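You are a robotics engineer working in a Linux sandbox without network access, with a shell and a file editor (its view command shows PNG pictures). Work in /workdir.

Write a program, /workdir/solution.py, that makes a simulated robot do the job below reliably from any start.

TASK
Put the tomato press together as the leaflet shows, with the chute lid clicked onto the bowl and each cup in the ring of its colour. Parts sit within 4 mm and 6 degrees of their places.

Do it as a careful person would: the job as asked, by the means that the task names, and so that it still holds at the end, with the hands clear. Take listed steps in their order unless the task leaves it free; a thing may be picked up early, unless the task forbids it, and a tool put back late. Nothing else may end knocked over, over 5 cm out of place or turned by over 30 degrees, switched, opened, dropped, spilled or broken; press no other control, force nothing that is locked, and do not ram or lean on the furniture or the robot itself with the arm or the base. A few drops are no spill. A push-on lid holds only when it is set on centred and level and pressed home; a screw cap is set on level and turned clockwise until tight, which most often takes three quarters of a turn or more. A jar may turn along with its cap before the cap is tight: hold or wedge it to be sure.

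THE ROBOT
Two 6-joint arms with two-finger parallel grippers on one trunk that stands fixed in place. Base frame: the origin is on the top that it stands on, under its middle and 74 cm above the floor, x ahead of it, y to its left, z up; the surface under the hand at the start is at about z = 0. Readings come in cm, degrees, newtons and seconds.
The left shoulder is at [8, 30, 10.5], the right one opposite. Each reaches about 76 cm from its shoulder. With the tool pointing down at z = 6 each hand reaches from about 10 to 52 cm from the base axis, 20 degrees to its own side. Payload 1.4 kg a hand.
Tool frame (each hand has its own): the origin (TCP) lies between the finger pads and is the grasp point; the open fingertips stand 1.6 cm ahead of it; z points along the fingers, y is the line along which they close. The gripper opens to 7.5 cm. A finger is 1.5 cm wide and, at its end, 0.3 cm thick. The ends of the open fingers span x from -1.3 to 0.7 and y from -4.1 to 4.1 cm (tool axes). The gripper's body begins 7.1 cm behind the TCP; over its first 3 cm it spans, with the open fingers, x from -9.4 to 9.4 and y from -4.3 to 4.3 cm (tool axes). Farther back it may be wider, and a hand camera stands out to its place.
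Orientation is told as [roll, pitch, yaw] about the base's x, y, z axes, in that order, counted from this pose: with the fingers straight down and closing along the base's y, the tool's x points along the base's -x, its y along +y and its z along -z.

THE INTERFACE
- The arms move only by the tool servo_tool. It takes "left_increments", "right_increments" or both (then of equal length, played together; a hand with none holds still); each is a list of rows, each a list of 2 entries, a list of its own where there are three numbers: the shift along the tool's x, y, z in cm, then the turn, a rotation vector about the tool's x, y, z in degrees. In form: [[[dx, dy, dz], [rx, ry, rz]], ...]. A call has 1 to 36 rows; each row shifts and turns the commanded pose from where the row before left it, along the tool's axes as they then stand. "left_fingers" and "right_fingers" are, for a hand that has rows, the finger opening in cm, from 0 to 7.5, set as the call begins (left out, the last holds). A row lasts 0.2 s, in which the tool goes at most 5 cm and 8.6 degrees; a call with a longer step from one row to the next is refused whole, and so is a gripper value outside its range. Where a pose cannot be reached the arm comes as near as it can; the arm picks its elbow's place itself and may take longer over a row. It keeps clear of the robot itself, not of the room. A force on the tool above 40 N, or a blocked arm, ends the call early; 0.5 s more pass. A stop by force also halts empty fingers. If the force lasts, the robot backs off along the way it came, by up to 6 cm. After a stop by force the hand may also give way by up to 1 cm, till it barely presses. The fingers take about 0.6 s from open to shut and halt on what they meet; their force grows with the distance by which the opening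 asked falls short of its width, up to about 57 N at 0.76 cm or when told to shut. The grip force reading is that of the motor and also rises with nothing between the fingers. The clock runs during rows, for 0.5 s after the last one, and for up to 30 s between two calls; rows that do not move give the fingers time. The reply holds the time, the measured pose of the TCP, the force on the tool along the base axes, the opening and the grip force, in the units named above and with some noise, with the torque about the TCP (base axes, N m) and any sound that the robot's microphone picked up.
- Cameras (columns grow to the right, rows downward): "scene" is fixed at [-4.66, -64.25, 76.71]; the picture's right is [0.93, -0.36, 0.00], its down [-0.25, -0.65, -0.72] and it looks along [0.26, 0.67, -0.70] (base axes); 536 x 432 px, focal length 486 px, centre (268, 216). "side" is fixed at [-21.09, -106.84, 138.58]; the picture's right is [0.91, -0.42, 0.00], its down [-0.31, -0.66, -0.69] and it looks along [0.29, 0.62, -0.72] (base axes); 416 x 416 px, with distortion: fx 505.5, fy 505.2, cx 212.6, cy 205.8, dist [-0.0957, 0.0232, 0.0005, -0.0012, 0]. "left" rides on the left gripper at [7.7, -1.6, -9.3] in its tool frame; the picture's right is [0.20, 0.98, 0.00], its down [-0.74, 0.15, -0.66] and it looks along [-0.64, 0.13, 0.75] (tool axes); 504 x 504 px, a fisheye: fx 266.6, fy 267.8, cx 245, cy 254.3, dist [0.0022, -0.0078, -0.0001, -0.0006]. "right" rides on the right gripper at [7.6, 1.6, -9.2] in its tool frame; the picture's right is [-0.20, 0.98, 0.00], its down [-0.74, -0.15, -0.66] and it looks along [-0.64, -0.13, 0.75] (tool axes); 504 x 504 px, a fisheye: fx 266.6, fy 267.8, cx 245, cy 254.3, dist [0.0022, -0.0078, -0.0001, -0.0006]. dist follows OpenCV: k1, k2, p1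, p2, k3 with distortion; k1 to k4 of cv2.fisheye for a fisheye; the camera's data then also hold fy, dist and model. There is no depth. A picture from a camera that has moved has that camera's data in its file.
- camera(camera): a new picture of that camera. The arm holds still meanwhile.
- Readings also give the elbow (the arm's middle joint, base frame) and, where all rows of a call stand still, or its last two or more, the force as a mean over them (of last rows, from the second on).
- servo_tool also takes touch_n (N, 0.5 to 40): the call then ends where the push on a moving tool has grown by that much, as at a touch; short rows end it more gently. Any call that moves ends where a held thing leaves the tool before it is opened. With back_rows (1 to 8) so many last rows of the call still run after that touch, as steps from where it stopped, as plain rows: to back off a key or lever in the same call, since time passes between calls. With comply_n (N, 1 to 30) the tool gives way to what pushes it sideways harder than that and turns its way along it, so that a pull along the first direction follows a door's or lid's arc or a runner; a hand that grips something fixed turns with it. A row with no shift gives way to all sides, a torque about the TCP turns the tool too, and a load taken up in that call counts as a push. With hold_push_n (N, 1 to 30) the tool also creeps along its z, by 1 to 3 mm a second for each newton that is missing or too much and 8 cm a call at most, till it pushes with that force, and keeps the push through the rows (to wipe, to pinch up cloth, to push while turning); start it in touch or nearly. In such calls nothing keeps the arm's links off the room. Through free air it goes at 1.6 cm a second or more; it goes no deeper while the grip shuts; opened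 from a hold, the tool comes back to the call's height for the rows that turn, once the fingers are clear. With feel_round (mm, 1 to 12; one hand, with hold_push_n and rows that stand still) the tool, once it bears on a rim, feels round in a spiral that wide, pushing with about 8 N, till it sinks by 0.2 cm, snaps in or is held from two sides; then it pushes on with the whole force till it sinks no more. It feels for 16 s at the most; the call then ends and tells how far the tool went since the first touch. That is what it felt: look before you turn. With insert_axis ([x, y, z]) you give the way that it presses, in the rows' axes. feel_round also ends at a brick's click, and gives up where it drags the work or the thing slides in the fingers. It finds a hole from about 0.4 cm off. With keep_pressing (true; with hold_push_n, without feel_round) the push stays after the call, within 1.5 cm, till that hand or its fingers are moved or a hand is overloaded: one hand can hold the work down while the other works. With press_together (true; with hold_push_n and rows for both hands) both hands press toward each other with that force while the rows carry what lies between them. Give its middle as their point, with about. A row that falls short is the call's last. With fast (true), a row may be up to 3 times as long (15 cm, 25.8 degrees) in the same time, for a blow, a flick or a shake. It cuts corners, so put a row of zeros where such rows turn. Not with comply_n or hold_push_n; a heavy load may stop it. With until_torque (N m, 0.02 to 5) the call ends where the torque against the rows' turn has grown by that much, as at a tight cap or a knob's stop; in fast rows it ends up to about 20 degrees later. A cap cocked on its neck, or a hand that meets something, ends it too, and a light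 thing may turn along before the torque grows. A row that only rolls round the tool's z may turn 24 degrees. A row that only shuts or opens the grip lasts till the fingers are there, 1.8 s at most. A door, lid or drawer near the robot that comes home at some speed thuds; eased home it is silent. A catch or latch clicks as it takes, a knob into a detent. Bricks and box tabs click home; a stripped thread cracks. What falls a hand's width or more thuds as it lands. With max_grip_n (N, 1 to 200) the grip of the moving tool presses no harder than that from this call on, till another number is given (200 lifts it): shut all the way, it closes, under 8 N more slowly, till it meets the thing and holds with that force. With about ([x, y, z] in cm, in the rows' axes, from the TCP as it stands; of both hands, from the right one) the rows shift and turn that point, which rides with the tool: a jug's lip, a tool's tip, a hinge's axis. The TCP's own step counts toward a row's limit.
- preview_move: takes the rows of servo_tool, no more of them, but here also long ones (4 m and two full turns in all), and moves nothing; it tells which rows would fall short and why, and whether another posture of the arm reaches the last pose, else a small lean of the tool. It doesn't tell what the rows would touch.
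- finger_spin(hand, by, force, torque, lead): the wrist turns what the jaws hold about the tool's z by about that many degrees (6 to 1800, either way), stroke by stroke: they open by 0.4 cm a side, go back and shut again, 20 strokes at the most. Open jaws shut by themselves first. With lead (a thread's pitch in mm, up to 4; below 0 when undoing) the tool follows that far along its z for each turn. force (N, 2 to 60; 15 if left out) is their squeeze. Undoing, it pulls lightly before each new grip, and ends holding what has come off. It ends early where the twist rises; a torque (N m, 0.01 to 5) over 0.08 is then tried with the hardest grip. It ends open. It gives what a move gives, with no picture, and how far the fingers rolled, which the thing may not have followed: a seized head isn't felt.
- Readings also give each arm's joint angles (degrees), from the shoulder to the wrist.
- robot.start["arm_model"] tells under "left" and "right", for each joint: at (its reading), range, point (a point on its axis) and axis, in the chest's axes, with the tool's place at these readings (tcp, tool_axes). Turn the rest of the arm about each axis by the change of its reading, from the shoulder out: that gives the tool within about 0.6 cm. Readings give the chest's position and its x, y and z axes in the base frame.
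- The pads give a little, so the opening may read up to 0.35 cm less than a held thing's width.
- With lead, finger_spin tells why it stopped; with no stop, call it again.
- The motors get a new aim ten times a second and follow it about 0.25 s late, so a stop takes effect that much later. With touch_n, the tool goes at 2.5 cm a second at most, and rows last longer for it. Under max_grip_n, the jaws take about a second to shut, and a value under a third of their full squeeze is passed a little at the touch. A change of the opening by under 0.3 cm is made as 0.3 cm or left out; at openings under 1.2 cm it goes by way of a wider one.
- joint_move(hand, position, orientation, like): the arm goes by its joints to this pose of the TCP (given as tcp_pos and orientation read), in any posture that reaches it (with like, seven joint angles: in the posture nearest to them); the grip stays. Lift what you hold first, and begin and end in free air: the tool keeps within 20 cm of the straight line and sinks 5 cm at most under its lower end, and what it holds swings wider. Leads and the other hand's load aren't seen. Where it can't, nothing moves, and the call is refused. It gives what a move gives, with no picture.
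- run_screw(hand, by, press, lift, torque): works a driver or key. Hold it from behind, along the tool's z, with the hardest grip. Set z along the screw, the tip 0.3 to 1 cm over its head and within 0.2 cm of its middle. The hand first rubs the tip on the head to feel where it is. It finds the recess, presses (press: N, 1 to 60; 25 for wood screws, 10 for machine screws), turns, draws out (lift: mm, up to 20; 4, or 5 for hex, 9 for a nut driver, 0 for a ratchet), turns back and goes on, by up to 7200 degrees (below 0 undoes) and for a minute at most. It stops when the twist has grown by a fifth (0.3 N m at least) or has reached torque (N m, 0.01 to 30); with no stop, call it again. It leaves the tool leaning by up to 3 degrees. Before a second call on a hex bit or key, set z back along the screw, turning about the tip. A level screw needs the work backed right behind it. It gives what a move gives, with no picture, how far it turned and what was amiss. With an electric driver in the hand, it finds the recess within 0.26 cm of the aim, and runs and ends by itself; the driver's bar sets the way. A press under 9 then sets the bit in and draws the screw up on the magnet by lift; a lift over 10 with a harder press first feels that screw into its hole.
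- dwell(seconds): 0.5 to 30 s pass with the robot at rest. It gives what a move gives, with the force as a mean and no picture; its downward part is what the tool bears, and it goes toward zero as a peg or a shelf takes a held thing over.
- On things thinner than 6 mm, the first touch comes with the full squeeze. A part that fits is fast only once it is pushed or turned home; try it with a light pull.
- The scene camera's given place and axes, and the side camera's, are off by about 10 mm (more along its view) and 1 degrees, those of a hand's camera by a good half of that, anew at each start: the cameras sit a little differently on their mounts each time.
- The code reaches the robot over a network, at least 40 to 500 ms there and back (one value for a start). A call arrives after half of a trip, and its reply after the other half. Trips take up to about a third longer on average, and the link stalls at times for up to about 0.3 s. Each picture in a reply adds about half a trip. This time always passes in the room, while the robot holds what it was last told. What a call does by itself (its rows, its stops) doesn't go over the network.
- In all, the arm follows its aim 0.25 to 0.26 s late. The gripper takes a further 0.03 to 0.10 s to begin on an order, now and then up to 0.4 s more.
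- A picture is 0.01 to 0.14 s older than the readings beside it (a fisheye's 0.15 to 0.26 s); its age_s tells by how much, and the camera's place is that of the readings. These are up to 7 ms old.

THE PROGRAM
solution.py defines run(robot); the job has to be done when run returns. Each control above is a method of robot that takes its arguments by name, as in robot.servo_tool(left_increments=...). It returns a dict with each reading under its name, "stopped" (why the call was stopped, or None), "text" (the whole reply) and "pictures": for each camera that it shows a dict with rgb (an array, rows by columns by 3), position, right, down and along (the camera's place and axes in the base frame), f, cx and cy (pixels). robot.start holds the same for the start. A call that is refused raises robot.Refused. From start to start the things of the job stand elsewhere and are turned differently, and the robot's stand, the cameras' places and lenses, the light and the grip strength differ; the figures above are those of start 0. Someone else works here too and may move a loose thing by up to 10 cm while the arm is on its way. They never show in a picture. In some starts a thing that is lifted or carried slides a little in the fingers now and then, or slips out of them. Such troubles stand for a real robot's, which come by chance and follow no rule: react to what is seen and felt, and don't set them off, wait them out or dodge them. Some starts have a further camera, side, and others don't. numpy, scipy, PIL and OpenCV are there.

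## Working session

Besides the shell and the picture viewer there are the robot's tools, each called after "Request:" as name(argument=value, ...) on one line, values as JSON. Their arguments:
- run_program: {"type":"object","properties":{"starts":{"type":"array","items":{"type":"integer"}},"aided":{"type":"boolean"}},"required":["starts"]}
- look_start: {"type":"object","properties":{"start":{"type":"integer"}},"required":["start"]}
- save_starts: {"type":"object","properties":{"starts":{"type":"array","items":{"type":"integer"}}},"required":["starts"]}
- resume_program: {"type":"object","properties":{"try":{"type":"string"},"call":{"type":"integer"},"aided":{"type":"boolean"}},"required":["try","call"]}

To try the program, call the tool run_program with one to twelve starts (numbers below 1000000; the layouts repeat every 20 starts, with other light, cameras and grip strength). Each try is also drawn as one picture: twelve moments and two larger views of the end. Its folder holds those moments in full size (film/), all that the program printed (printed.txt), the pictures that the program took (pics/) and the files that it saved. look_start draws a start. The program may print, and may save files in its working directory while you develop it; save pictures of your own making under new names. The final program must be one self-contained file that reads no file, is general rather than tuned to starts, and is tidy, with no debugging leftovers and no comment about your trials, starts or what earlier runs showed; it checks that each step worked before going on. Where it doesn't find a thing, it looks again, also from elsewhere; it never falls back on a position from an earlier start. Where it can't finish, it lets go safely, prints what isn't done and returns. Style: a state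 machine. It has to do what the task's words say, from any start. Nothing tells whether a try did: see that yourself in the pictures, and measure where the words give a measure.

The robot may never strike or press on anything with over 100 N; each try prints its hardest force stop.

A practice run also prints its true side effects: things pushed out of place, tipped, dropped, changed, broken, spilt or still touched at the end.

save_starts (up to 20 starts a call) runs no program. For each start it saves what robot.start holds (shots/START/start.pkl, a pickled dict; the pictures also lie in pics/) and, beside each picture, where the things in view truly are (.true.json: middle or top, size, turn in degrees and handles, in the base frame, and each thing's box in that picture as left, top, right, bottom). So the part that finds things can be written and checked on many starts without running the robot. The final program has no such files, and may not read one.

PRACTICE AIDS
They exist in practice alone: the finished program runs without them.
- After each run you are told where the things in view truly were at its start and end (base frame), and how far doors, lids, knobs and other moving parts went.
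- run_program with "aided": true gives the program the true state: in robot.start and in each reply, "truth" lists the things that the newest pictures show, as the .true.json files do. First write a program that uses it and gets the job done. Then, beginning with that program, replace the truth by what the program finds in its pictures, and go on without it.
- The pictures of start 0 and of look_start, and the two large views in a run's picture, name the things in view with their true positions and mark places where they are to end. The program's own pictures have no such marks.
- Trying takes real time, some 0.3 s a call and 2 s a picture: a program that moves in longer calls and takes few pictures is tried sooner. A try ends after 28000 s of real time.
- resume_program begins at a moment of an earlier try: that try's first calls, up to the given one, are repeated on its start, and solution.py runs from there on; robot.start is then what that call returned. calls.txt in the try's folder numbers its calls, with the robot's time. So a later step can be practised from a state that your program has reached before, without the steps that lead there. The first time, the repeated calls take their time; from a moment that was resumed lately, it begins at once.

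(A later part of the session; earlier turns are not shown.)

```bash
cd /workdir && cat src/j_job.py
```

```text
# ---------------------------------------------------------------- the job, as a state machine

LOOKOUTS = [(name, tucked(swing)) for name, swing in
            (("left", 15), ("right", 15), ("left", 60), ("right", 60), ("right", -35), ("left", -35))]
LOOKOUTS += [(name, np.array([swing, -2.0, 80, 84, 90, 0])) for name in SIDES for swing in (-20, 15, 50)]
MEETINGS = [pose(rot_x(90 * side), (40, 0, 27)) for side in SIDES.values()]
IN_HAND = sigmas(0.15, 0.15, 0.15, 2, 2, 2)
TURNED = sigmas(0, 0, 0, 0, 0, 15)
SET_DOWN = sigmas(0.15, 0.15, 0.3, 1.5, 1.5, 2)
JOSTLED = sigmas(0.04, 0.04, 0.01, 0.1, 0.1, 0.3)
MOVED_AT_MOST, NEAR, ALL_ROUND = 14, 28, 60
LIGHT_PUSH = 3
CLICK_PUSHES = (12, 17, 22, 27, 32)
FEELING = [(radius, 0) for radius in (0.1, 0.2, 0.3, 0.4)]
FEELING += [(0.15, sign * turn) for turn in (0.7, 1.4, 2.1, 2.8) for sign in (1, -1)]
TRIES_A_GRIP, RESEATINGS, PATIENCE = 4, 4, 14


class Job:
    """Each state is a method that returns the next one."""

    def __init__(self, robot):
        self.robot, belief = robot, Belief()
        self.scene = Scene(belief)
        self.arms = {name: Arm(robot, name, belief) for name in SIDES}
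        self.arm, self.view, self.plan, self.taken = self.arms["right"], None, None, None
        self.todo, self.done, self.undone = [], [], []
        self.lookouts, self.shunned, self.setbacks, self.reseatings = list(LOOKOUTS), [], 0, 0

    def run(self, state):
        while state is not None:
            try:
                state = state()
            except Stopped as why:
                state = self.setback(f"the arm was stopped: {why}", self.recover)

    # What the states share

    @property
    def step(self):
        return self.todo[0]

    @property
    def part(self):
        return self.scene.things[self.step.part]

    @property
    def hold(self):
        return self.plan.hold

    @property
    def holding(self):
        return bool(self.todo) and self.part.holder is self.arm

    def setback(self, what, state):
        """Goes on with that state, unless this step has gone wrong too often."""
        print(f"{self.step.part}: {what}" if self.todo else what)
        self.setbacks += 1
        if self.setbacks > PATIENCE + 4:
            return self.report
        return self.give_up if self.setbacks == PATIENCE else state

    def other(self, arm):
        return next(other for other in self.arms.values() if other is not arm)

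    def parked(self, arm):
        """The arm waits swung outward, and the more so where the things show that the table goes on."""
        edge = max(apply(t.world, t.points)[:, 1].dot(arm.side).max() for t in self.scene.known())
        return tucked(-80 if edge > 51 else -35)

    def room(self, arm, later=False):
        """What the arm has to keep clear of: the other one is parked, unless for now it holds a part out."""
        other = self.other(arm)
        return Room(self.scene, arm, other, None if self.scene.carries(other) and not later else self.parked(other))

    def plan_for(self, arm, step, near=None):
        return best_plan(self.room(arm), self.room(arm, later=True), step, self.shunned, near)

    def take_arm(self, arm):
        """Parks the other arm unless it holds a part, and works on with this one."""
        self.arm = self.other(arm)
        if np.abs(self.arm.q - self.parked(self.arm)).max() > 3 and not self.scene.carries(self.arm):
            self.go(self.parked(self.arm))
        self.arm = arm

    def way_to(self, posture, width):
        room = Room(self.scene, self.arm, self.other(self.arm))
        return room.route(posture, width, 2.0) or room.route(posture, width, 1.0)

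    def go(self, posture, opening=None):
        way = self.way_to(posture, max(self.arm.width, opening or 0))
        if way is None:
            raise Stopped("there is no clear way")
        self.arm.travel(way, fingers=opening)

    def lift(self):
        """Raises the hand a little, and until the part in it is clear of all that stands round it."""
        rise = clear_height(self.scene, self.part, self.part.world) - self.part.world[2, 3] if self.holding else 0
        self.arm.glide(raised(self.arm.world, max(rise, 2)), free=rise < 4)

    def hand_over(self, given):
        """The hand that has held the part out by this plan lets go of it, draws back, and is parked."""
        giver = given.arm
        giver.set_fingers(given.hold.width + given.hold.gape)
        giver.weight = 0
        giver.glide(shift(*self.part.world[:3, :3] @ given.away * 6) @ giver.world, free=False)
        self.take_arm(self.arm)

    def look(self, watched=None, reach=NEAR):
        """Takes a picture and follows the things near the hand in it; tells whether the watched one is there."""
        scene, arm = self.scene, self.arm
        self.view, missed = arm.look(), []
        seen = None if watched is None else scene.follow(arm, self.view, watched, unsure=True)
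        for thing in scene.known():
            near = norm((thing.world - arm.world)[:3, 3]) < reach and (thing.name not in TRAYS or reach > NEAR)
            if near and thing is not watched and scene.follow(arm, self.view, thing) is False:
                missed.append(thing)
        for thing in missed:
            if thing.astray and scene.follow(arm, self.view, thing, unsure=True):
                continue
            if thing.holder is None and thing.name not in TRAYS:
                scene.find(arm, self.view, thing, MOVED_AT_MOST)
        return seen

    def look_from(self, postures, watched=None, reach=ALL_ROUND):
        """Looks from the first of these postures that is well clear of everything and has a clear way to it."""
        arm = self.arm
        roomy = self.room(arm).gaps(np.array(postures), arm.width).min(1) > 2
        ways = (self.way_to(posture, arm.width) for posture in itertools.compress(postures, roomy))
        if way := next(filter(None, ways), None):
            arm.travel(way)
        return self.look(watched, reach)

    def look_better(self, thing, others=()):
        """Looks at a thing from that posture, close by or among the others, which shows it best."""
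        arm, here, shown = self.arm, self.arm.q, []
        postures = np.array([*self.room(arm).detours(here, (-6, -3, 0, 5)), *others])
        for arm.q in postures:
            M, blockers = inv(arm.camera) @ thing.world, self.scene.blockers(arm, thing)
            shown.append(Outline(self.view, thing.solids, M, blockers).weight.sum() * unit(M[:3, 3])[2])
        arm.q = here
        return self.look_from(postures[np.argsort(shown)[::-1]], thing, NEAR)

    def look_closely(self, thing):
        """Seeks a flat thing from close above, where it shows how it lies; tells whether it was found."""
        middle = apply(thing.world, thing.middle)
        arm = min(self.arms.values(), key=lambda arm: norm(middle - arm.root[:3, 3]))
        bearing = heading(middle - arm.root[:3, 3])
        postures = arm.posture_for(np.array([
            pose(rot_z(bearing + turn) @ rot_y(-tilt) @ TOOL_DOWN, middle) @ shift(0, 0, -back)
            for back in (7, 11, 16) for tilt in (5, 25) for turn in (0, -40, 40, -80, 80)]))
        self.take_arm(arm)
        self.look_better(thing, postures[leeway(postures) > 2])
        return self.scene.find(arm, self.view, thing, fallen=True)

    def look_into_bowl(self, ring):
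        """Seeks a ring where the bowl's wall would hide it; tells whether it was found."""
        bowl, last = self.scene.things["bowl"], ring.pose
        if bowl.pose is None:
            return False
        self.scene.put(ring, None, raised(bowl.world, 0.5), FALLEN)
        ring.astray = True
        if found := self.look_closely(ring):
            return found
        ring.pose, ring.astray = last, True
        return False

    def search(self, thing):
        """Looks for a thing in the last picture, from above, and from the lookouts; tells whether it was found."""
        scene, known = self.scene, thing.pose is not None
        if known and scene.find(self.arm, self.view, thing, MOVED_AT_MOST, fallen=True):
            return True
        if thing.flat and self.look_into_bowl(thing):
            return True
        lookouts = [(self.arm.name, facing(self.arm, thing))] if known else []
        lookouts += [(name, [posture]) for name, posture in LOOKOUTS if name == self.arm.name]
        lookouts += [(name, [posture]) for name, posture in LOOKOUTS if name != self.arm.name and not self.holding]
        for name, postures in lookouts:
            self.take_arm(self.arms[name])
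            seen = self.look_from(postures, thing if known else None)
            if scene.find(self.arm, self.view, thing, fallen=True) or seen:
                return True
        return False

    def cheapest(self, step, start=None):
        """The best plan of either arm that has a way to the part, as it stands or if it stood at start."""
        part, stands = self.part, (self.part.pose, self.part.holder)
        if start is not None:
            part.pose, part.holder = start, None
        plans = filter(None, (self.plan_for(arm, step) for arm in self.arms.values() if arm is not part.holder))
        best = next((plan for plan in sorted(plans, key=lambda plan: plan.cost) if self.room(plan.arm).route(
            plan.arm.posture_for(plan.before(part, STAND_OFF)), plan.hold.width + plan.hold.gape, 1.0)), None)
        part.pose, part.holder = stands
        return best

    def cheapest_of(self, steps, start=None):
        """The best plan, and its step, for any of some steps that are given with what they cost later on."""
        ways = [(cost + plan.cost, (plan, step)) for cost, step in steps if (plan := self.cheapest(step, start))]
        return min(ways, key=lambda way: way[0], default=(0, None))[1]

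    def stopovers(self, places, tilt, turns):
        """Steps that leave the part at these places, tilted away from a shoulder or so many degrees off that way."""
        poses = [(cost, shift(*place[:3, 3]), heading((place - arm.root)[:2, 3]) + turn)
                 for cost, place in places for turn in turns for arm in self.arms.values()]
        return [(cost, self.step.set_aside(self.scene.base, at @ self.part.resting(rot_z(turn) @ rot_y(tilt))))
                for cost, at, turn in poses]

    def by_way_of(self, way):
        """Goes on with this plan and its step before the present one, if there is one."""
        if not way:
            return self.reseat
        self.plan, step = way
        self.todo.insert(0, step)
        return self.reach

    def over_seat(self, height, x=0.0, y=0.0, turn=0.0):
        """The tool's pose that holds the part as it is to sit, at this height over its seat."""
        seat = seat_of(self.scene, self.step) @ spin(2, self.plan.turn + turn)
        return shift(x, y, height) @ seat @ inv(self.part.pose)

    def off_seat(self, step):
        """The pose of a step's part in the axes of its seat."""
        return inv(seat_of(self.scene, step)) @ self.scene.things[step.part].world

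    def height(self):
        return self.part.world[2, 3] - seat_of(self.scene, self.step)[2, 3]

    def misfit(self, step):
        """How far a step's part is off its seat, as a share of what is allowed."""
        off = self.off_seat(step)
        turn = abs(wrap(heading(off[:, 0]) * 360 / step.period)) * step.period / 360
        return max(norm(off[:2, 3]) / 0.4, abs(off[2, 3]) / 0.45, tilt_of(off) / 5, turn / 5.5)

    def clicked(self):
        return "snap" in self.arm.heard or "click" in self.arm.heard

    def disturbed(self):
        """The finished steps whose parts have been moved off their seats since."""
        parts = [self.scene.things[step.part] for step in self.done]
        return [step for step, part in zip(self.done, parts)
                if part.pose is None or self.scene.loose(part) and self.misfit(step) > 2]

    def still_there(self):
        """Takes a picture of the part where it stands, and finds its turn anew; tells whether it is there."""
        if self.part.features:
            self.scene.doubt(self.part, TURNED)
        return self.look(self.part)

    def still_held(self):
        """Takes a picture; tells whether it and the fingers' opening show the part in the hand.

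        A soft ring is oval in the fingers, unless something in it holds them apart."""
        arm, part, hold = self.arm, self.part, self.hold
        part.solids = part.shape
        if arm.width < hold.shut + 0.1 and hold.shut:
            part.squash(part.pose[1, :3])
        self.look(part)
        if hold.shut:
            seen = self.scene.colour_shows(arm, self.view, part, inv(arm.mount) @ part.pose, FAINT_COLOUR)
            return seen and norm((part.pose @ self.plan.grip)[:3, 3]) < 1.2
        return 0.3 * hold.width < arm.width < hold.width + 0.8

    def missing(self, what):
        """Goes on to seek the part."""
        self.part.holder, self.part.pose, self.part.astray = None, self.part.world, True
        return self.setback(what, self.seek)

    # The states

    def rise(self):
        """Both hands rise from the table."""
        for arm in self.arms.values():
            self.scene.fit_fingers(arm, View(self.robot.start["pictures"][arm.name]))
            tool, across = forward(arm.side, arm.q), rot_z(-arm.side * arm.q[0])[:, 1]
            lifted = pose(rot(-15 * across) @ tool[:3, :3], tool[:3, 3] + 7 * UP)
            arm.travel([inverse(arm.side, lifted), tucked(arm.q[0])])
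            arm.align_aim(tucked(15))
        return self.survey

    def survey(self):
        """Looks over the table from one lookout after another, until every thing is found."""
        scene, trays_too = self.scene, len(LOOKOUTS) - len(self.lookouts) < 4
        missing = [thing for thing in scene.things.values() if thing.pose is None]
        if not self.lookouts or not any(trays_too or thing.name not in TRAYS for thing in missing):
            return self.begin
        name, posture = self.lookouts.pop(0)
        self.arm = self.arms[name]
        if self.other(self.arm).q[0] > 30 or self.other(self.arm).q[1] > -20:
            self.other(self.arm).travel([tucked(15)])
        self.arm.travel([posture])
        self.view = self.arm.look()
        scene.fit_fingers(self.arm, self.view)
        for thing in scene.known():
            scene.follow(self.arm, self.view, thing)
        for thing in missing:
            scene.find(self.arm, self.view, thing)
        return self.survey

    def begin(self):
        """Lays the steps out for the base as it was found."""
        self.todo, self.lookouts = leaflet_steps(math.copysign(1, self.scene.red_side)), None
        if self.scene.base.pose is None:
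            print("The base of the press was not found.")
            return self.report
        return self.choose

    def choose(self):
        """Picks the next step, and the arm and the grip for it."""
        again = self.disturbed()
        self.done = [step for step in self.done if step not in again]
        self.todo = again + [step for step in self.todo if not step.aside]
        if self.todo and self.part.pose is None:
            self.part.astray = True
        if self.scene.astray():
            return self.seek
        if not self.todo:
            return self.finish
        if not self.step.clicks and self.misfit(self.step) < 1:
            self.scene.put(self.part, self.scene.base, self.part.world, SET_DOWN)
            return self.tick_off
        if self.part.flat and tilt_of(self.part.world) > 120:
            return self.turn_over
        self.plan = self.cheapest(self.step)
        return self.reach if self.plan else self.setback("no grip takes it from where it is to its seat", self.relay)

    def seek(self):
        """Seeks the things that aren't where they were thought to be; with a part in the hand, only the base."""
        base = self.scene.base
        for thing in [base] if self.holding else self.scene.astray():
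            if thing.astray and not self.search(thing):
                print(f"The {thing.name} was not found.")
                thing.astray = False
                if thing is not base:
                    thing.pose = thing.holder = None
                if thing is base or self.todo and thing is self.part:
                    return self.give_up
            elif thing.flat:
                self.look_closely(thing)
        if self.holding:
            return self.carry
        return self.setback("not all is where it was seen", self.seek) if self.scene.astray() else self.choose

    def relay(self):
        """Finds a pose on the table by way of which the part can get to its seat.

        A part that has fallen over may have to be let go leaning, or first be laid down another way round."""
        step, part, base = self.step, self.part, self.scene.base
        upright = tilt_of(part.world) < 35 or not part.lying_tilts()
        onward = [(plan.cost, place) for place in free_places(self.scene, part, 5)
                  if (plan := self.cheapest(step, place))]
        stands = [(cost, step.set_aside(base, place, step.period if upright else 10)) for cost, place in onward]
        way = self.cheapest_of(stands)
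        if not way and not upright:
            leans = self.stopovers(onward[:3], part.safe_lean(), [0])
            lying = min(part.lying_tilts(), key=lambda tilt: abs(tilt - tilt_of(part.world)))
            way = self.cheapest_of(leans)
            for _, lay in self.stopovers(onward[:3], lying, [0, 50, -50, 100, -100]):
                if not way and (plan := self.cheapest(lay)) and self.cheapest_of(leans[:2], seat_of(self.scene, lay)):
                    way = plan, lay
        return self.by_way_of(way)

    def turn_over(self):
        """A ring that lies on its head is turned over by passing it from hand to hand."""
        return self.by_way_of(self.cheapest_of([(0, self.step.offer(self.scene.base, at)) for at in MEETINGS]))

    def reseat(self):
        """A ring that no grip reaches in the bowl comes to lie otherwise when the bowl is lifted and set on again."""
        ring, bowl = self.part, self.scene.things["bowl"]
        inside = ring.flat and norm(apply(inv(bowl.world) @ ring.world, ring.middle) - bowl.middle) < bowl.foot
        if not inside or self.reseatings == RESEATINGS:
            return self.give_up
        self.todo.insert(0, next(step for step in self.done if step.part == bowl.name))
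        self.done.remove(self.step)
        self.reseatings, self.shunned, ring.pose = self.reseatings + 1, [], None
        self.plan = self.cheapest(self.step)
        return self.reach if self.plan else self.choose

    def reach(self):
        """Goes to the part, and sees from close by whether the grip still suits it."""
        arm, part = self.plan.arm, self.part
        self.take_arm(arm)
        self.go(arm.posture_for(self.plan.before(part, STAND_OFF)), self.hold.width + self.hold.gape)
        seen = self.still_there()
        if seen is None:
            seen = self.look_better(part)
        if not seen:
            return self.missing("it isn't where it was")
        step = dataclasses.replace(self.step, holds=[self.hold])
        self.plan = self.plan_for(arm, step, arm.world)
        if self.plan is None:
            return self.setback("this hand can't take it as it stands", self.choose)
        way = gap(arm.world, self.plan.before(part, STAND_OFF))
        if norm(way[:3]) > 2.5 or norm(way[3:]) > 15:
            self.go(arm.posture_for(self.plan.before(part, STAND_OFF)))
        return self.grasp

    def grasp(self):
        """Lowers the fingers over the part, shuts them and lifts it."""
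        step, arm, part, plan, hold = self.step, self.arm, self.part, self.plan, self.hold
        arm.glide(plan.before(part, 1.2), speed=1)
        if self.still_there() is False:
            return self.missing("it isn't where it was")
        arm.settle(plan.before(part, 0.6), np.zeros(3), 0.15, tries=4)
        arm.glide(plan.on(part), free=False)
        if norm((arm.world - plan.on(part))[:3, 3]) > 0.9:
            arm.glide(plan.before(part, STAND_OFF), free=False)
            self.shunned.append(plan.grip)
            return self.setback("the fingers met it", self.reach)
        arm.settle(plan.on(part), np.zeros(3), 0.12, tries=2)
        arm.set_fingers(hold.shut)
        given = self.taken if self.scene.carries(self.other(arm)) else None
        self.plan = self.taken = plan.righted()
        self.scene.put(part, arm, part.world @ plan.grip @ inv(self.plan.grip), IN_HAND)
        arm.weight, arm.weight_at = step.weight, apply(part.pose, part.middle)
        if given:
            self.hand_over(given)
        self.lift()
        arm.heard = ""
        if self.still_held():
            return self.carry
        self.shunned.append(plan.grip)
        return self.lost

    def carry(self):
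        """Takes the part to over its seat."""
        plan, planned = plan_as_held(self.room(self.arm), self.step, self.plan), self.part.pose
        if plan is None:
            return self.setback("as it is held, it can't be set on its seat", self.set_down)
        self.plan, seat = plan, seat_of(self.scene, self.step)
        self.go(self.arm.posture_for(self.over_seat(hover_height(self.scene, self.step))))
        if not self.still_held():
            return self.lost
        if self.step.offered:
            self.shunned = []
            return self.choose
        if self.scene.base.astray or norm((seat_of(self.scene, self.step) - seat)[:3, 3]) > 3:
            return self.setback("the base has been moved", self.seek)
        slid = gap(planned, self.part.pose)
        if norm(slid[:3]) > 0.8 or norm(slid[3:]) > 8:
            return self.setback("it slid in the fingers", self.carry)
        return self.enter

    def enter(self):
        """Brings the part to just over its narrow fit, looks once more, and centres it."""
        step, arm, foot = self.step, self.arm, self.part.pose[:3, 3]
        if self.height() > step.entry + 3.5:
            arm.settle(self.over_seat(hover_height(self.scene, step) - 1), foot, 0.3)
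        arm.glide(self.over_seat(step.entry + 0.8), speed=0.8)
        seat = seat_of(self.scene, step)
        if not self.still_held():
            return self.lost
        if self.scene.base.astray or norm((seat_of(self.scene, step) - seat)[:3, 3]) > 1.5:
            self.lift()
            return self.setback("the base has been moved", self.seek)
        arm.settle(self.over_seat(step.entry + 0.5), self.part.pose[:3, 3], 0.08)
        arm.heard = ""
        return self.lower

    def lower(self):
        """Lowers the part with a light push, first into its narrow fit and then down to its seat."""
        step, drop = self.step, self.plan.drop
        for goal in sorted({max(step.entry - 1.2, drop), drop}, reverse=True):
            for push in (0, LIGHT_PUSH):
                if self.height() > goal + (0.25 if push else 0.1):
                    self.arm.glide(self.over_seat(goal), speed=0.4, free=False, push=push)
            if self.height() > goal + 0.5:
                return self.feel
        return self.press if step.clicks else self.release

    def feel(self):
        """The part bears on a rim: under a light push it is led round and turned until it sinks."""
        height = self.height()
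        for radius, turn in FEELING:
            if turn and not self.step.play:
                break
            self.arm.glide(*(self.over_seat(height - 0.3, *rot_z(a)[:2, 0] * radius, turn * self.step.play)
                             for a in np.linspace(0, 360, 8)), free=False, push=LIGHT_PUSH)
            if self.height() < height - 0.3:
                self.scene.belief.turn(self.part, -(turn + 0.6 * np.sign(turn)) * self.step.play, 2)
                return self.lower
        return self.setback("it doesn't go onto its seat", self.recover)

    def press(self):
        """Pushes straight down, harder each time, until the part clicks."""
        arm, tool = self.arm, self.over_seat(0)
        for push in CLICK_PUSHES:
            if not self.clicked():
                arm.glide(tool, free=False, push=push)
        arm.glide(arm.world, free=False)
        return self.release if self.clicked() else self.setback("it didn't click", self.recover)

    def release(self):
        """Opens the fingers and draws them off the part."""
        step, arm, part, scene = self.step, self.arm, self.part, self.scene
        away, turn = part.world[:3, :3] @ self.plan.away, heading(self.off_seat(step)[:, 0])
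        rise = max(hover_height(scene, step) - self.height() - self.hold.depth - 3, 1)
        arm.set_fingers(self.hold.width + (self.hold.gape if step.aside else 0.8))
        arm.weight = 0
        scene.put(part, None if step.aside else scene.base, seat_of(scene, step) @ pose(rot_z(turn)), SET_DOWN)
        if 4 < tilt_of(part.world) < 35 and step.aside:
            scene.put(part, None, part.stood_up(), STANDING)
        scene.doubt(scene.things[step.host], JOSTLED)
        off = shift(*away * (self.hold.depth + 0.5)) @ arm.world
        with contextlib.suppress(Stopped):
            arm.glide(off, raised(off, rise), speed=0.8, free=False)
        return self.check

    def check(self):
        """Sees whether the part sits on its seat; a ring's edges are so like its seat's that its colour must show."""
        self.part.astray = self.part.flat
        if not (self.look(self.part) or self.look_better(self.part)):
            return self.missing("it isn't to be seen on its seat")
        if self.step.aside or (self.clicked() if self.step.clicks else self.misfit(self.step) < 1):
            return self.tick_off
        self.shunned.append(self.plan.grip)
        return self.setback("it doesn't sit right", self.choose)

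    def tick_off(self):
        """The step is done."""
        step, self.shunned = self.todo.pop(0), []
        if not step.aside:
            self.done.append(step)
            self.setbacks = 0
        return self.choose

    def lost(self):
        """The part is not in the fingers: it has fallen onto its seat, or onto the table."""
        part, arm = self.part, self.arm
        if norm(self.off_seat(self.step)[:2, 3]) < 1.5:
            return self.setback("it left the fingers over its seat", self.release)
        self.scene.put(part, None, part.stood_up(), STANDING)
        arm.weight = 0
        arm.set_fingers(self.hold.width + self.hold.gape)
        self.look()
        return self.missing("it isn't in the fingers")

    def set_down(self):
        """Finds a free place on which the part can be set down, upright or else as it is held."""
        part, places = self.part, free_places(self.scene, self.part, 8)
        if self.step.aside and len(self.todo) > 1:
            self.todo.pop(0)
        rests = [part.resting(R) for R in [rot_x(180)] * part.flat + [part.world[:3, :3]]]
        for place in places + [shift(*place[:3, 3]) @ rest for rest in rests for place in places]:
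            aside = self.step.set_aside(self.scene.base, place)
            if plan_as_held(self.room(self.arm), aside, self.plan):
                self.todo.insert(0, aside)
                return self.carry
        return self.report

    def recover(self):
        """The hand rises, looks, and takes the step up again; what keeps going wrong is tried with another grip."""
        with contextlib.suppress(Stopped):
            self.lift()
            self.arm.align_aim(self.arm.q)
        if self.lookouts is not None:
            return self.survey
        if not self.holding:
            self.look()
            self.shunned += [self.plan.grip] if self.plan else []
            return self.choose
        if not self.still_held():
            return self.lost
        if self.setbacks % TRIES_A_GRIP:
            return self.carry
        self.shunned.append(self.plan.grip)
        return self.set_down

    def give_up(self):
        """Leaves the rest undone; a part that is held is set down first."""
        if self.taken and self.scene.carries(self.taken.arm):
            self.plan = self.taken
            self.take_arm(self.plan.arm)
        state = self.set_down() if self.holding else self.finish
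        kept = 1 if state == self.carry else 0
        self.todo, self.undone = self.todo[:kept], self.undone + self.todo[kept:]
        return state

    def finish(self):
        """Both hands go clear, and a last look shows whether all is still in its place."""
        self.take_arm(self.arm)
        self.look_from(facing(self.arm, self.scene.base))
        if not self.undone and (self.scene.astray() or self.disturbed()):
            return self.setback("Something has been moved.", self.choose)
        return self.report

    def report(self):
        left = [step.part for step in self.undone + self.todo if not step.aside]
        print("Not put in place: " + ", ".join(left) + "." if left else "The press is put together.")


def run(robot):
    job = Job(robot)
    job.run(job.rise)
```

```bash
cd /workdir && cat src/h_arm.py && cat src/i_plan.py
```

```text
# ---------------------------------------------------------------- moving an arm

ROWS_A_CALL = 36
WIDE_OPEN = 7.5
HELD_BACK = 4  # degrees that no joint falls short by in free air
STIFFNESS = np.array([140.0, 140, 140, 20, 20, 20])  # N cm a degree
# Degrees by which each joint lags: always, by friction, by the hand's weight, by the friction under that weight.
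LAG = np.array([[0, 0.36, 0, 0], [0, 0.1, -0.1, 0.85], [0, 0.3, -0.1, 0.5],
                [0.1, 0.66, -1.5, 0.75], [0, 0.58, -1.5, 0.75], [0, 0.52, 0, 0]])


class Stopped(Exception):
    """A move that should have gone through free air did not."""


def camera_pose(picture):
    u, _, vt = np.linalg.svd(np.array([picture[k] for k in ("right", "down", "along")]).T)
    return pose(u @ vt, picture["position"])


class Arm(ArmModel):
    """An arm whose soft joints are led by as much as their friction and their load hold them back."""

    def __init__(self, robot, name, belief):
        super().__init__(name, belief)
        self.robot = robot
        self.read(robot.start)
        self.aim = forward(self.side, self.q)
        self.drawn_mount = inv(self.aim) @ camera_pose(robot.start["pictures"][name])
        self.lag, self.lag_spread = LAG.copy(), np.tile(sigmas(0.4, 0.1, 0.2, 0.1), (6, 1, 1))
        self.weight, self.weight_at, self.heard = 0.0, np.zeros(3), ""

    def read(self, reply):
        roll, pitch, yaw = reply[self.name + "_orientation"]
        tool = pose(rot_z(yaw) @ rot_y(pitch) @ rot_x(roll) @ TOOL_DOWN, reply[self.name + "_tcp_pos"])
        self.q, self.width = inverse(self.side, tool), reply[self.name + "_gripper_width"]

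    def look(self):
        picture = self.robot.camera(camera=self.name)["pictures"][self.name]
        self.q = inverse(self.side, camera_pose(picture) @ inv(self.drawn_mount))
        self.loosen()
        return View(picture)

    def command(self, tools, fingers=None):
        """Sends the aim through these poses, a row or more for each; tells why it stopped, if it did."""
        rows = []
        for tool in tools:
            whole = gap(self.aim, tool)
            count = int(max(norm(whole[:3]) / 4.8, norm(whole[3:]) / 8.3)) + 1
            for left in range(count, 0, -1):
                step = gap(self.aim, blend(self.aim, tool, 1 / left)).round(6)
                rows.append([step[:3].tolist(), step[3:].tolist()])
                self.aim = nudge(self.aim, step)
        options = {} if fingers is None else {self.name + "_fingers": float(min(fingers, WIDE_OPEN))}
        for k in range(0, len(rows), ROWS_A_CALL):
            reply = self.robot.servo_tool(**{self.name + "_increments": rows[k:k + ROWS_A_CALL]}, **options)
            self.read(reply)
            self.heard += reply["text"].partition("heard:")[2].partition("\n")[0]
            if reply["stopped"] or "out of reach" in reply["text"]:
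                self.aim = forward(self.side, self.q)
                self.doubt_lag(0.5)
                return reply["stopped"] or "out of reach"
        return None

    def doubt_lag(self, by):
        self.lag_spread[:, 0, 0] += by ** 2

    def follow(self, postures, free=True, push=0.0, fingers=None):
        """Takes the joints through these readings, a row each, while it pushes down with that force.

        In free air it learns how they lag."""
        postures = np.array(postures)
        steps, senses = np.diff(np.vstack([self.q, postures]), axis=0), [np.zeros(6)]
        for step in steps:
            senses.append(np.clip(senses[-1] + step / 0.12, -1, 1))
        sense, pull = np.array(senses[1:]), weight_pull(self.side, postures) / 30
        causes = np.stack([np.ones_like(pull), sense, pull, sense * np.abs(pull)], -1)
        load = (push - self.weight) * weight_pull(self.side, postures, self.weight_at) / STIFFNESS
        aims = np.clip(postures + (causes * self.lag).sum(-1) + load, LOW - 1.5, HIGH + 1.5)
        stopped = self.command(forward(self.side, np.r_[aims, aims[-1:]]), fingers)
        if stopped:
            raise Stopped(stopped)
        if free:
            self.doubt_lag(0.05 + 0.004 * np.abs(steps.sum(0)).max())
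            self.learn_lag(causes[-1], postures[-1] - self.q, 0.2 + 0.08 * np.abs(steps).max())

    def learn_lag(self, causes, short, noise):
        for k in np.flatnonzero(np.abs(causes[:, 1]) == 1):
            h, P = causes[k], self.lag_spread[k]
            gain = P @ h / (h @ P @ h + noise ** 2)
            self.lag[k] += gain * np.clip(short[k], -1, 1)
            self.lag_spread[k] = P - np.outer(gain, h @ P)

    def travel(self, way, speed=3.0, fingers=None):
        """Goes by the joints through some postures, easing from one to the next."""
        postures, start = [], self.q
        for goal in way:
            s = np.linspace(0, 1, int(1.5 * way_length(self.side, start, goal) / speed) + 3)[1:, None]
            postures += list(start + (goal - start) * s * s * (3 - 2 * s))
            start = goal
        self.follow(postures, fingers=fingers)
        if np.abs(self.q - way[-1]).max() > 2.5:
            self.align_aim(way[-1])

    def align_aim(self, q):
        """Sets the aim anew, at a posture close by."""
        tool = forward(self.side, q)
        angles = Rotation.from_matrix(tool[:3, :3] @ TOOL_DOWN).as_euler("xyz", degrees=True)
        try:
            self.read(self.robot.joint_move(hand=self.name, position=tool[:3, 3].tolist(),
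                                            orientation=angles.tolist(), like=np.insert(q, 2, 0).tolist()))
        except self.robot.Refused as refusal:
            raise Stopped(str(refusal)) from refusal
        self.aim, self.lag[:, 0] = tool, LAG[:, 0]
        self.doubt_lag(0.2)

    def glide(self, *goals, speed=0.6, free=True, push=0.0):
        """Takes the tool along straight lines through poses that it is truly to have."""
        tools = [self.world]
        for goal in goals:
            start, way = tools[-1], gap(tools[-1], goal)
            count = int(max(norm(way[:3]), norm(way[3:]) / 3) / speed) + (2 if len(goals) == 1 else 1)
            tools += [blend(start, goal, k / count) for k in range(1, count + 1)]
        postures = self.posture_for(np.array(tools[1:]))
        self.follow(postures, free, push)
        if free and np.abs(self.q - postures[-1]).max() > HELD_BACK:
            raise Stopped("something is in its way")

    def settle(self, goal, point, within, tries=8):
        """Glides to a pose, and again until a point that rides with the tool is about that close to its place."""
        last = np.inf
        for k in range(tries):
            off = apply(self.world, point) - apply(goal, point)
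            if norm(off * [1, 1, 0.3]) < within * 1.08 ** k and norm(gap(self.world, goal)[3:]) < 1.2:
                return
            if k > 1 and norm(off) > max(0.8 * last, 0.65):
                raise Stopped("something is in its way")
            last = norm(off)
            self.glide(goal)

    def set_fingers(self, opening):
        if self.command([self.aim], opening):
            self.command([self.aim], opening)
        self.doubt_lag(0.2)


def way_length(side, a, b):
    """About how far the hand goes between two postures, with its turn counted in."""
    tools = forward(side, np.linspace(a, b, 4))
    return max(norm(np.diff(tools[:, :3, 3], axis=0), axis=1).sum(),
               norm(rotvec(inv(tools[0]) @ tools[-1])) / 1.7, np.abs(a - b).max() / 2)
# ---------------------------------------------------------------- grips and ways

TURNS = np.arange(0, 360, 10)
DROPS = np.array([0, 0.3, 0.5, 0.7, 0.9, 1.1])
UNEASY = np.array([110, np.inf, np.inf, np.inf, 70, 130])
STAND_OFF, HOVER, FAR, LEAST_ROOM = 3.5, 2.0, 4.0, 0.15


@dataclasses.dataclass
class Hold:
    """A way to hold a part."""

    lip: tuple          # radius and height of the edge that the fingers pass; at radius 0 they take it across
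    depth: float        # how far they pass it
    width: float        # of what they hold
    gape: float         # how much wider than that they are opened
    tilts: tuple        # of the tool from the upright
    lean: float = 0     # of the wall that they hold
    shut: float = 0     # the opening asked for to hold it
    slant: bool = False  # the fingers come and go along their own length, and not along the wall
    upturned: bool = False  # they come from the part's foot
    askew: float = 0    # they come at this angle to the wall, and turn the part by it as they shut

    def stance(self, part):
        """The pose for which the part is gripped: its own, but a soft ring that leans is taken as if it lay level."""
        middle = shift(*part.middle)
        M = part.world @ middle
        if not self.shut or abs(M[2, 2]) < 0.5:
            return part.world
        return pose(turn_onto(M[:3, 2], UP * np.sign(M[2, 2])) @ M[:3, :3], M[:3, 3]) @ inv(middle)

    def grip(self, turn, side, tilt):
        """The tool's pose in the part's axes, and the way in which it comes off the part."""
        wall = rot_z(turn) @ rot_x(-side * (self.lean + self.askew))
        R = wall @ rot_y(-tilt) @ TOOL_DOWN
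        tips = rot_z(turn) @ [0, side * self.lip[0], self.lip[1]]
        beyond = self.depth / 2 * math.tan(math.radians(tilt - 20)) if tilt < 55 else 1.2
        tips += wall @ [max(beyond, -1.2), 0, -self.depth]
        away = -R[:, 2] / max(math.cos(math.radians(tilt)), 0.7) if self.slant else wall[:, 2]
        axes = pose(rot_x(180), (0, 0, self.lip[1])) if self.upturned else np.eye(4)
        return axes @ pose(R, tips - R @ [-0.13, 0, 1.6]), axes[:3, :3] @ away

    def for_setting_aside(self):
        """The same hold at all the tilts that may help to set a part down elsewhere, or to stand it up."""
        tilts = range(-15, 46, 15) if self.shut or self.lip[0] else range(-45, 121, 15)
        return dataclasses.replace(self, tilts=tilts, slant=not self.shut)


@dataclasses.dataclass(eq=False)
class Step:
    """A step of the leaflet."""

    part: str
    host: str           # what it sits on
    seat: np.ndarray    # its pose in the host's axes
    entry: float        # the height over the seat at which the narrow fit begins
    weight: float
    holds: list
    spares: tuple = ()  # further holds, good only for setting it aside
    period: int = 10    # it fits its seat at every so many degrees of turn
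    play: float = 0     # how far it can turn either way in that fit
    clicks: bool = False
    aside: bool = False  # it is only set down on the table, to be taken anew
    offered: bool = False  # it isn't even set down, but held out to the other hand

    def set_aside(self, base, place, period=10):
        """The step that sets the same part down at a pose on the table."""
        holds = [hold.for_setting_aside() for hold in self.holds] + list(self.spares)
        return Step(self.part, "base", inv(base.world) @ place, 0.5, self.weight, holds, period=period, aside=True)

    def offer(self, base, place):
        """The step that takes the same part as it lies on its head, and holds it out at a pose in the air."""
        step = self.set_aside(base, place)
        holds = [dataclasses.replace(hold, upturned=True) for hold in step.holds]
        return dataclasses.replace(step, holds=holds, offered=True)


def edgewise(radius, height):
    """The hold on a wide rim for which the tool lies nearly in the rim's plane."""
    return Hold((radius, height), 0.6, 0.7, 2.4, (55, 65, 72), slant=True)


def leaflet_steps(red_side):
    """The steps in their order; red_side is the side of the base (1 or -1) on which the red ring lies."""
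    tilts = (10, 20, 30, 40, 50)
    cups = [Step(name, "base", shift(side * RING[0], RING[1], 0.45), 0.85, 0.5,
                 [Hold((3.26, 7.0), 1.6, 0.35, 2.0, (0, 10, 20, 30, 40), lean=3)],
                 spares=[Hold((0, 7.0), 3.0, 6.5, 1.0, range(45, 121, 15), slant=True)])
            for name, side in (("red cup", red_side), ("green cup", -red_side))]
    return cups + [
        Step("bowl", "base", shift(0, 0, 9.9), 1.8, 1.6, [Hold((5.33, 6.2), 2.0, 0.4, 2.0, tilts)],
             spares=[edgewise(5.33, 6.2)], period=360, play=1.8),
        Step("seal", "base", shift(0, 0, 10.4), 1.3, 0.1,
             [Hold((0, 1.15), 0.87, 4.44, 1.1, (11, 14, 18, 22), shut=4.0)],
             spares=[Hold((1.83, 1.15), 0.7, 0.7, 1.4, (-12, -5, 5, 15, 30, 45), slant=True, askew=askew)
                     for askew in (0, 12, 25)]),
        Step("cage", "bowl", shift(0, 0, 0.5), 5.7, 0.6, [Hold((4.78, 6.38), 1.0, 0.4, 1.8, tilts)],
             spares=[edgewise(4.78, 6.38)], period=60),
        Step("sieve", "bowl", shift(0, 0, 0.5), 1.2, 0.9, [Hold((4.22, 7.6), 1.2, 0.45, 1.8, tilts)],
             spares=[edgewise(4.22, 7.6)]),
        Step("auger", "base", shift(0, 0, 11.75), 2.6, 0.9, [Hold((0, 7.4), 1.9, 1.52, 2.0, tilts)],
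             spares=[Hold((0, 4.6), 2.4, 5.6, 1.8, range(60, 136, 15), slant=True)], period=60, play=10),
        Step("lid", "bowl", shift(0, 0, 5.4), 0.9, 1.0, [Hold((0, 8.5), 2.8, 4.86, 2.2, tilts + (60,))], clicks=True),
        Step("funnel", "lid", shift(0, 0, 7.2), 1.3, 0.5,
             [Hold((5.18, 3.6), 1.8, 0.25, 1.7, (-20, 0, 20, 40), lean=48)]),
        Step("pusher", "lid", shift(0, 0, 4.25), 4.6, 1.0, [Hold((0, 7.9), 2.2, 2.56, 2.0, (30, 40, 50, 60))],
             spares=[Hold((0, 4.3), 1.9, 3.84, 2.0, range(60, 136, 15), slant=True)])]


def tucked(swing):
    """A posture that is high and near the shoulder, with the camera on the table."""
    return np.array([swing, -27, 100, 85, 90, 0], float)


def facing(arm, thing):
    """Tucked postures: the first is swung toward a thing, the others ever farther outward."""
    swing = np.clip(-arm.side * heading((thing.world - arm.root)[:2, 3]), -80, 60)
    return [tucked(outward) for outward in np.arange(swing, -81, -12)]


def raised(M, by):
    return shift(0, 0, by) @ M


class Room:
    """What an arm has to keep clear of, with the other arm as it stands or else parked in a given posture."""

    def __init__(self, scene, arm, other, parked=None):
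        self.scene, self.arm = scene, arm
        meeting, other_posture = (scene.carries(other), other.q) if parked is None else (False, parked)
        self.solids = [(MAST, np.eye(4), 0)] + [(t.bulk, t.world, LEAST_ROOM * t.flat) for t in scene.known()
                                                if t.holder is not arm and (meeting or t.holder is not other)]
        self.load = [np.pad(apply(t.pose, t.points[::len(t.points) // 150 + 1]), ((0, 0), (0, 1)))
                     for t in scene.known() if t.holder is arm]
        feet = [apply(t.world, t.points)[:, 2].min() for t in scene.known() if t.small]
        self.floor = min(feet + [0.3]) - LEAST_ROOM
        berth, sparse = (0.7, 1) if meeting else (4, 7)
        hand = placed(other.true_tool(other_posture), gripper_balls(other.side, other.width))
        self.other = np.r_[self.links(other, other_posture), hand[hand[:, 3] > 0], hand[::sparse]] + [0, 0, 0, berth]

    @staticmethod
    def links(arm, q):
        frames = link_frames(arm.side, q)
        return np.concatenate([placed(frames[k], balls) for k, balls in LINK_BALLS.items()], -2)

    def gaps(self, q, width, loaded=True):
        """For each posture, the room left to the table, to the other arm, to each thing and to itself, up to FAR."""
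        hand = np.vstack([gripper_balls(self.arm.side, width), *(self.load if loaded else [])])
        links, hand, bulky = self.links(self.arm, q), placed(self.arm.true_tool(q), hand), hand[:, 3] > 0
        body, upper_arm = hand[:, bulky, None], links[:, None, :len(LINK_BALLS[1])]
        to_itself = (norm((body - upper_arm)[..., :3], axis=-1) - (body + upper_arm)[..., 3]).min((1, 2)) + 0.3
        balls = np.concatenate([hand, links], 1)
        centres, radii = balls[..., :3].reshape(-1, 3), balls[..., 3].ravel()
        near = norm(centres - self.other[:, :3].mean(0), axis=1) < 40
        to_arm = np.full(len(centres), np.inf)
        to_arm[near] = (cdist(centres[near], self.other[:, :3]) - self.other[:, 3]).min(1)
        to_things = [distance_to(solids, M, centres, FAR + radii) + give for solids, M, give in self.solids]
        gaps = [centres[:, 2] - self.floor, to_arm] + to_things
        gaps = (np.array(gaps) - radii).reshape(len(gaps), len(q), -1).min(2)
        return np.minimum(np.c_[gaps.T, to_itself], FAR)

    def strain(self, tools, width, least=LEAST_ROOM):
        """For rows of tool poses, the cost of each pose: it grows near the joints' limits and near things.

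        It is infinite for the whole row where one of its poses is out of reach."""
        q = self.arm.posture_for(tools)
        reached = norm((self.arm.true_tool(q) - tools)[..., :3, 3], axis=-1) < 0.1
        slack = np.where(reached, leeway(q), -1)
        cost = 4 * np.exp(-np.maximum(slack, 0) / 5) + (((q - [0, 0, 0, 0, 90, 0]) / UNEASY) ** 2).sum(-1)
        fine = slack.min(1) > 1
        cost[~fine] = np.inf
        if fine.any():
            gaps = self.gaps(q[fine].reshape(-1, 6), width, loaded=False).reshape(fine.sum(), q.shape[1], -1)
            cost[fine] += np.where(gaps.min(2) > least, 5 * np.exp(-gaps / 0.7).sum(2), np.inf)
        return cost

    def detours(self, q, backs=(0, 7)):
        """Postures over this one, and between it and the tucked one."""
        tool, out = forward(self.arm.side, q), [tucked(q[0]), (q + tucked(q[0])) / 2]
        across = rot_z(-self.arm.side * q[0])[:, 1]
        for rise, back in itertools.product((2.5, 5, 8, 12, 17), backs):
            for pitch in (0, 10, 20, 30, 40):
                place = tool[:3, 3] + rise * UP - back * np.cross(across, UP)
                higher = pose(rot(-pitch * across) @ tool[:3, :3], place)
                if leeway(inverse(self.arm.side, higher)) > 1:
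                    out.append(inverse(self.arm.side, higher))
                    break
        return out

    def route(self, goal, width, margin):
        """The postures that lead the arm clear of everything to goal, or None."""
        side, nodes = self.arm.side, [self.arm.q] + self.detours(self.arm.q)
        first = len(nodes)
        nodes += self.detours(goal) + [goal]
        ends = np.array([nodes[0], goal])
        end_gaps, end_places = self.gaps(ends, width), forward(side, ends)[:, :3, 3]

        @functools.cache
        def length(i, j):
            return way_length(side, nodes[i], nodes[j])

        @functools.cache
        def clear(i, j):
            q = np.linspace(nodes[i], nodes[j], int(length(i, j) / 1.5) + 2)
            away = cdist(forward(side, q)[:, :3, 3], end_places)[..., None]
            needed = np.minimum(end_gaps - 0.3 * np.abs(end_gaps) - 0.15 + 0.06 * margin * away, margin).min(1)
            return all((self.gaps(q[some], width) > needed[some]).all() for some in (np.s_[1::4], np.s_[:]))

        last = len(nodes) - 1
        ways = [(0, last)] + [(0, k, last) for k in range(1, last)]
        ways += [(0, i, j, last) for i in range(1, first) for j in range(first, last)]
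        for way in sorted(ways, key=lambda w: sum(length(*leg) + 4 for leg in zip(w, w[1:]))):
            if all(clear(*leg) for leg in sorted(zip(way, way[1:]), key=lambda leg: length(*leg))):
                return [nodes[k] for k in way[1:]]
        return None


@dataclasses.dataclass
class Plan:
    arm: Arm
    hold: Hold
    choice: tuple       # of the hold's turns, sides and tilts
    grip: np.ndarray    # the tool's pose in the part's axes
    away: np.ndarray    # the way off the part, in its axes
    turn: float         # of the part on its seat
    drop: float         # the height over the seat at which it is let go
    cost: float

    def before(self, part, distance):
        """The tool's pose when its fingers are that far off the part."""
        return self.hold.stance(part) @ shift(*self.away * (self.hold.depth + distance)) @ self.grip

    def on(self, part):
        """The tool's pose when it holds the part."""
        return self.hold.stance(part) @ self.grip

    def righted(self):
        """The plan for the part as it sits once the fingers are shut."""
        grip, away = dataclasses.replace(self.hold, askew=0).grip(*self.choice)
        return dataclasses.replace(self, grip=grip, away=away)


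def seat_of(scene, step):
    return scene.things[step.host].world @ step.seat


def clear_height(scene, part, place):
    """The height at which a part that rises from this place is clear of all that stands round it."""
    points = np.concatenate([apply(t.world, t.points) for t in scene.known() if t is not part])
    under = norm((points - place[:3, 3])[:, :2], axis=1) < part.foot + 0.3
    return points[under, 2].max(initial=0) + 0.3 + HOVER


def hover_height(scene, step):
    """How high over its seat a part is clear of all that stands round the seat."""
    seat = seat_of(scene, step)
    return max(clear_height(scene, scene.things[step.part], seat) - seat[2, 3], step.entry + HOVER)


def put_costs(room, step, hold, grips, least=LEAST_ROOM):
    """For tool poses in the seat's axes: what it costs to set the part down so, and from what height it drops.

    One that is held out is best held aslant, which leaves the other hand an easy way to it."""
    heights = np.r_[DROPS, np.linspace(DROPS[-1], hover_height(room.scene, step), 4)[1:]]
    lifts = np.array([shift(0, 0, h) for h in heights])
    strain = room.strain(lifts @ seat_of(room.scene, step) @ grips[:, None], hold.width + 0.6, least)
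    costs = np.maximum.accumulate(strain[:, ::-1], axis=1)[:, ::-1][:, :len(DROPS)] + 2.5 * DROPS
    return costs.min(1) + 4 * step.offered * grips[:, 1, 1] ** 6, DROPS[costs.argmin(1)]


def best_plan(room, later_room, step, shunned, near):
    """The grip with which this arm can best take the part where it stands, and set it on its seat.

    Grips like the shunned ones cost more, and so do those far from the tool's pose near."""
    part, best = room.scene.things[step.part], None
    fits = (TURNS - TURNS[:, None]) % step.period == 0
    for hold in step.holds:
        for tilt, side in itertools.product(hold.tilts, (-1, 1) if hold.lip[0] else (1,)):
            grips, aways = (np.array(v) for v in zip(*(hold.grip(turn, side, tilt) for turn in TURNS)))
            backs = np.array([[shift(*away * d) for d in (0, hold.depth, hold.depth + STAND_OFF)] for away in aways])
            tools = hold.stance(part) @ backs @ grips[:, None]
            take = room.strain(tools, hold.width + hold.gape).max(1) + abs(tilt - 25) / 40
            skew = np.abs(tools[:, 0, :3, 1] @ part.world[:3, 2]) * bool(hold.shut)
            take += np.where(skew < 0.25, 8 * skew, np.inf) + hold.askew / 10
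            for earlier in shunned:
                take += 3 * np.exp(-norm((grips - earlier)[:, :3, :3], axis=(1, 2)) / 0.5)
            if near is not None:
                take += np.minimum(norm((tools[:, -1] - near) * [4, 4, 4, 0.5], axis=(1, 2)), 2.5)
            if take.min() >= (best.cost if best else np.inf):
                continue
            put, drops = put_costs(later_room, step, hold, grips)
            costs = np.where(fits, take[:, None] + put, np.inf)
            i, j = np.unravel_index(costs.argmin(), costs.shape)
            if costs[i, j] < (best.cost if best else np.inf):
                best = Plan(room.arm, hold, (TURNS[i], side, tilt), grips[i], aways[i],
                            TURNS[j] - TURNS[i], drops[j], costs[i, j])
    return best


def plan_as_held(room, step, plan):
    """The plan again, for the way in which the part truly sits in the fingers; None if it can't be set down so."""
    turns = (plan.turn + TURNS)[TURNS % step.period == 0]
    grips = spin(2, turns) @ inv(room.scene.things[step.part].pose)
    put, drops = put_costs(room, step, plan.hold, grips, least=-0.1)
    put += np.minimum(np.abs(wrap(turns - plan.turn)) / 20, 1.5)
    k = put.argmin()
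    return dataclasses.replace(plan, turn=turns[k], drop=drops[k]) if np.isfinite(put[k]) else None


def free_places(scene, part, count):
    """Level, roomy places among the things, and at a handy distance from a shoulder, for a part to stand on."""
    things = [t for t in scene.known() if t is not part]
    bounds = ConvexHull(np.concatenate([apply(t.world, t.points)[:, :2] for t in things])).equations
    places = TABLE[::37]
    places = places[(places @ bounds[:, :2].T + bounds[:, 2]).max(1) < -part.foot]
    places = np.c_[places, np.zeros(len(places))]
    for tray in (t for t in things if t.name in TRAYS):
        places[np.abs(apply(inv(tray.world), places))[:, :2].max(1) < tray.foot, 2] = part.stands_at
    R = rot_z(heading(scene.base.world[:, 0]))
    outline = part.points[::len(part.points) // 80 + 1] @ R.T
    points = (places[:, None] + outline).reshape(-1, 3)
    rooms = [distance_to(t.bulk, t.world, points, 3).reshape(len(places), -1).min(1) + 1.5 * (t.name in TRAYS)
             for t in things]
    rooms = np.min(rooms, axis=0)
    to_shoulders = cdist(places[:, :2], [(6, 30), (6, -30)])
    worth = rooms - np.abs(to_shoulders - 36).min(1) / 6 - np.maximum(to_shoulders.max(1) - 55, 0) / 15
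    chosen = []
    for k in np.argsort(-worth):
        if rooms[k] > 2 and len(chosen) < count and all(norm(places[k] - p) > 8 for p in chosen):
            chosen.append(places[k])
    return [pose(R, p) for p in chosen]
```

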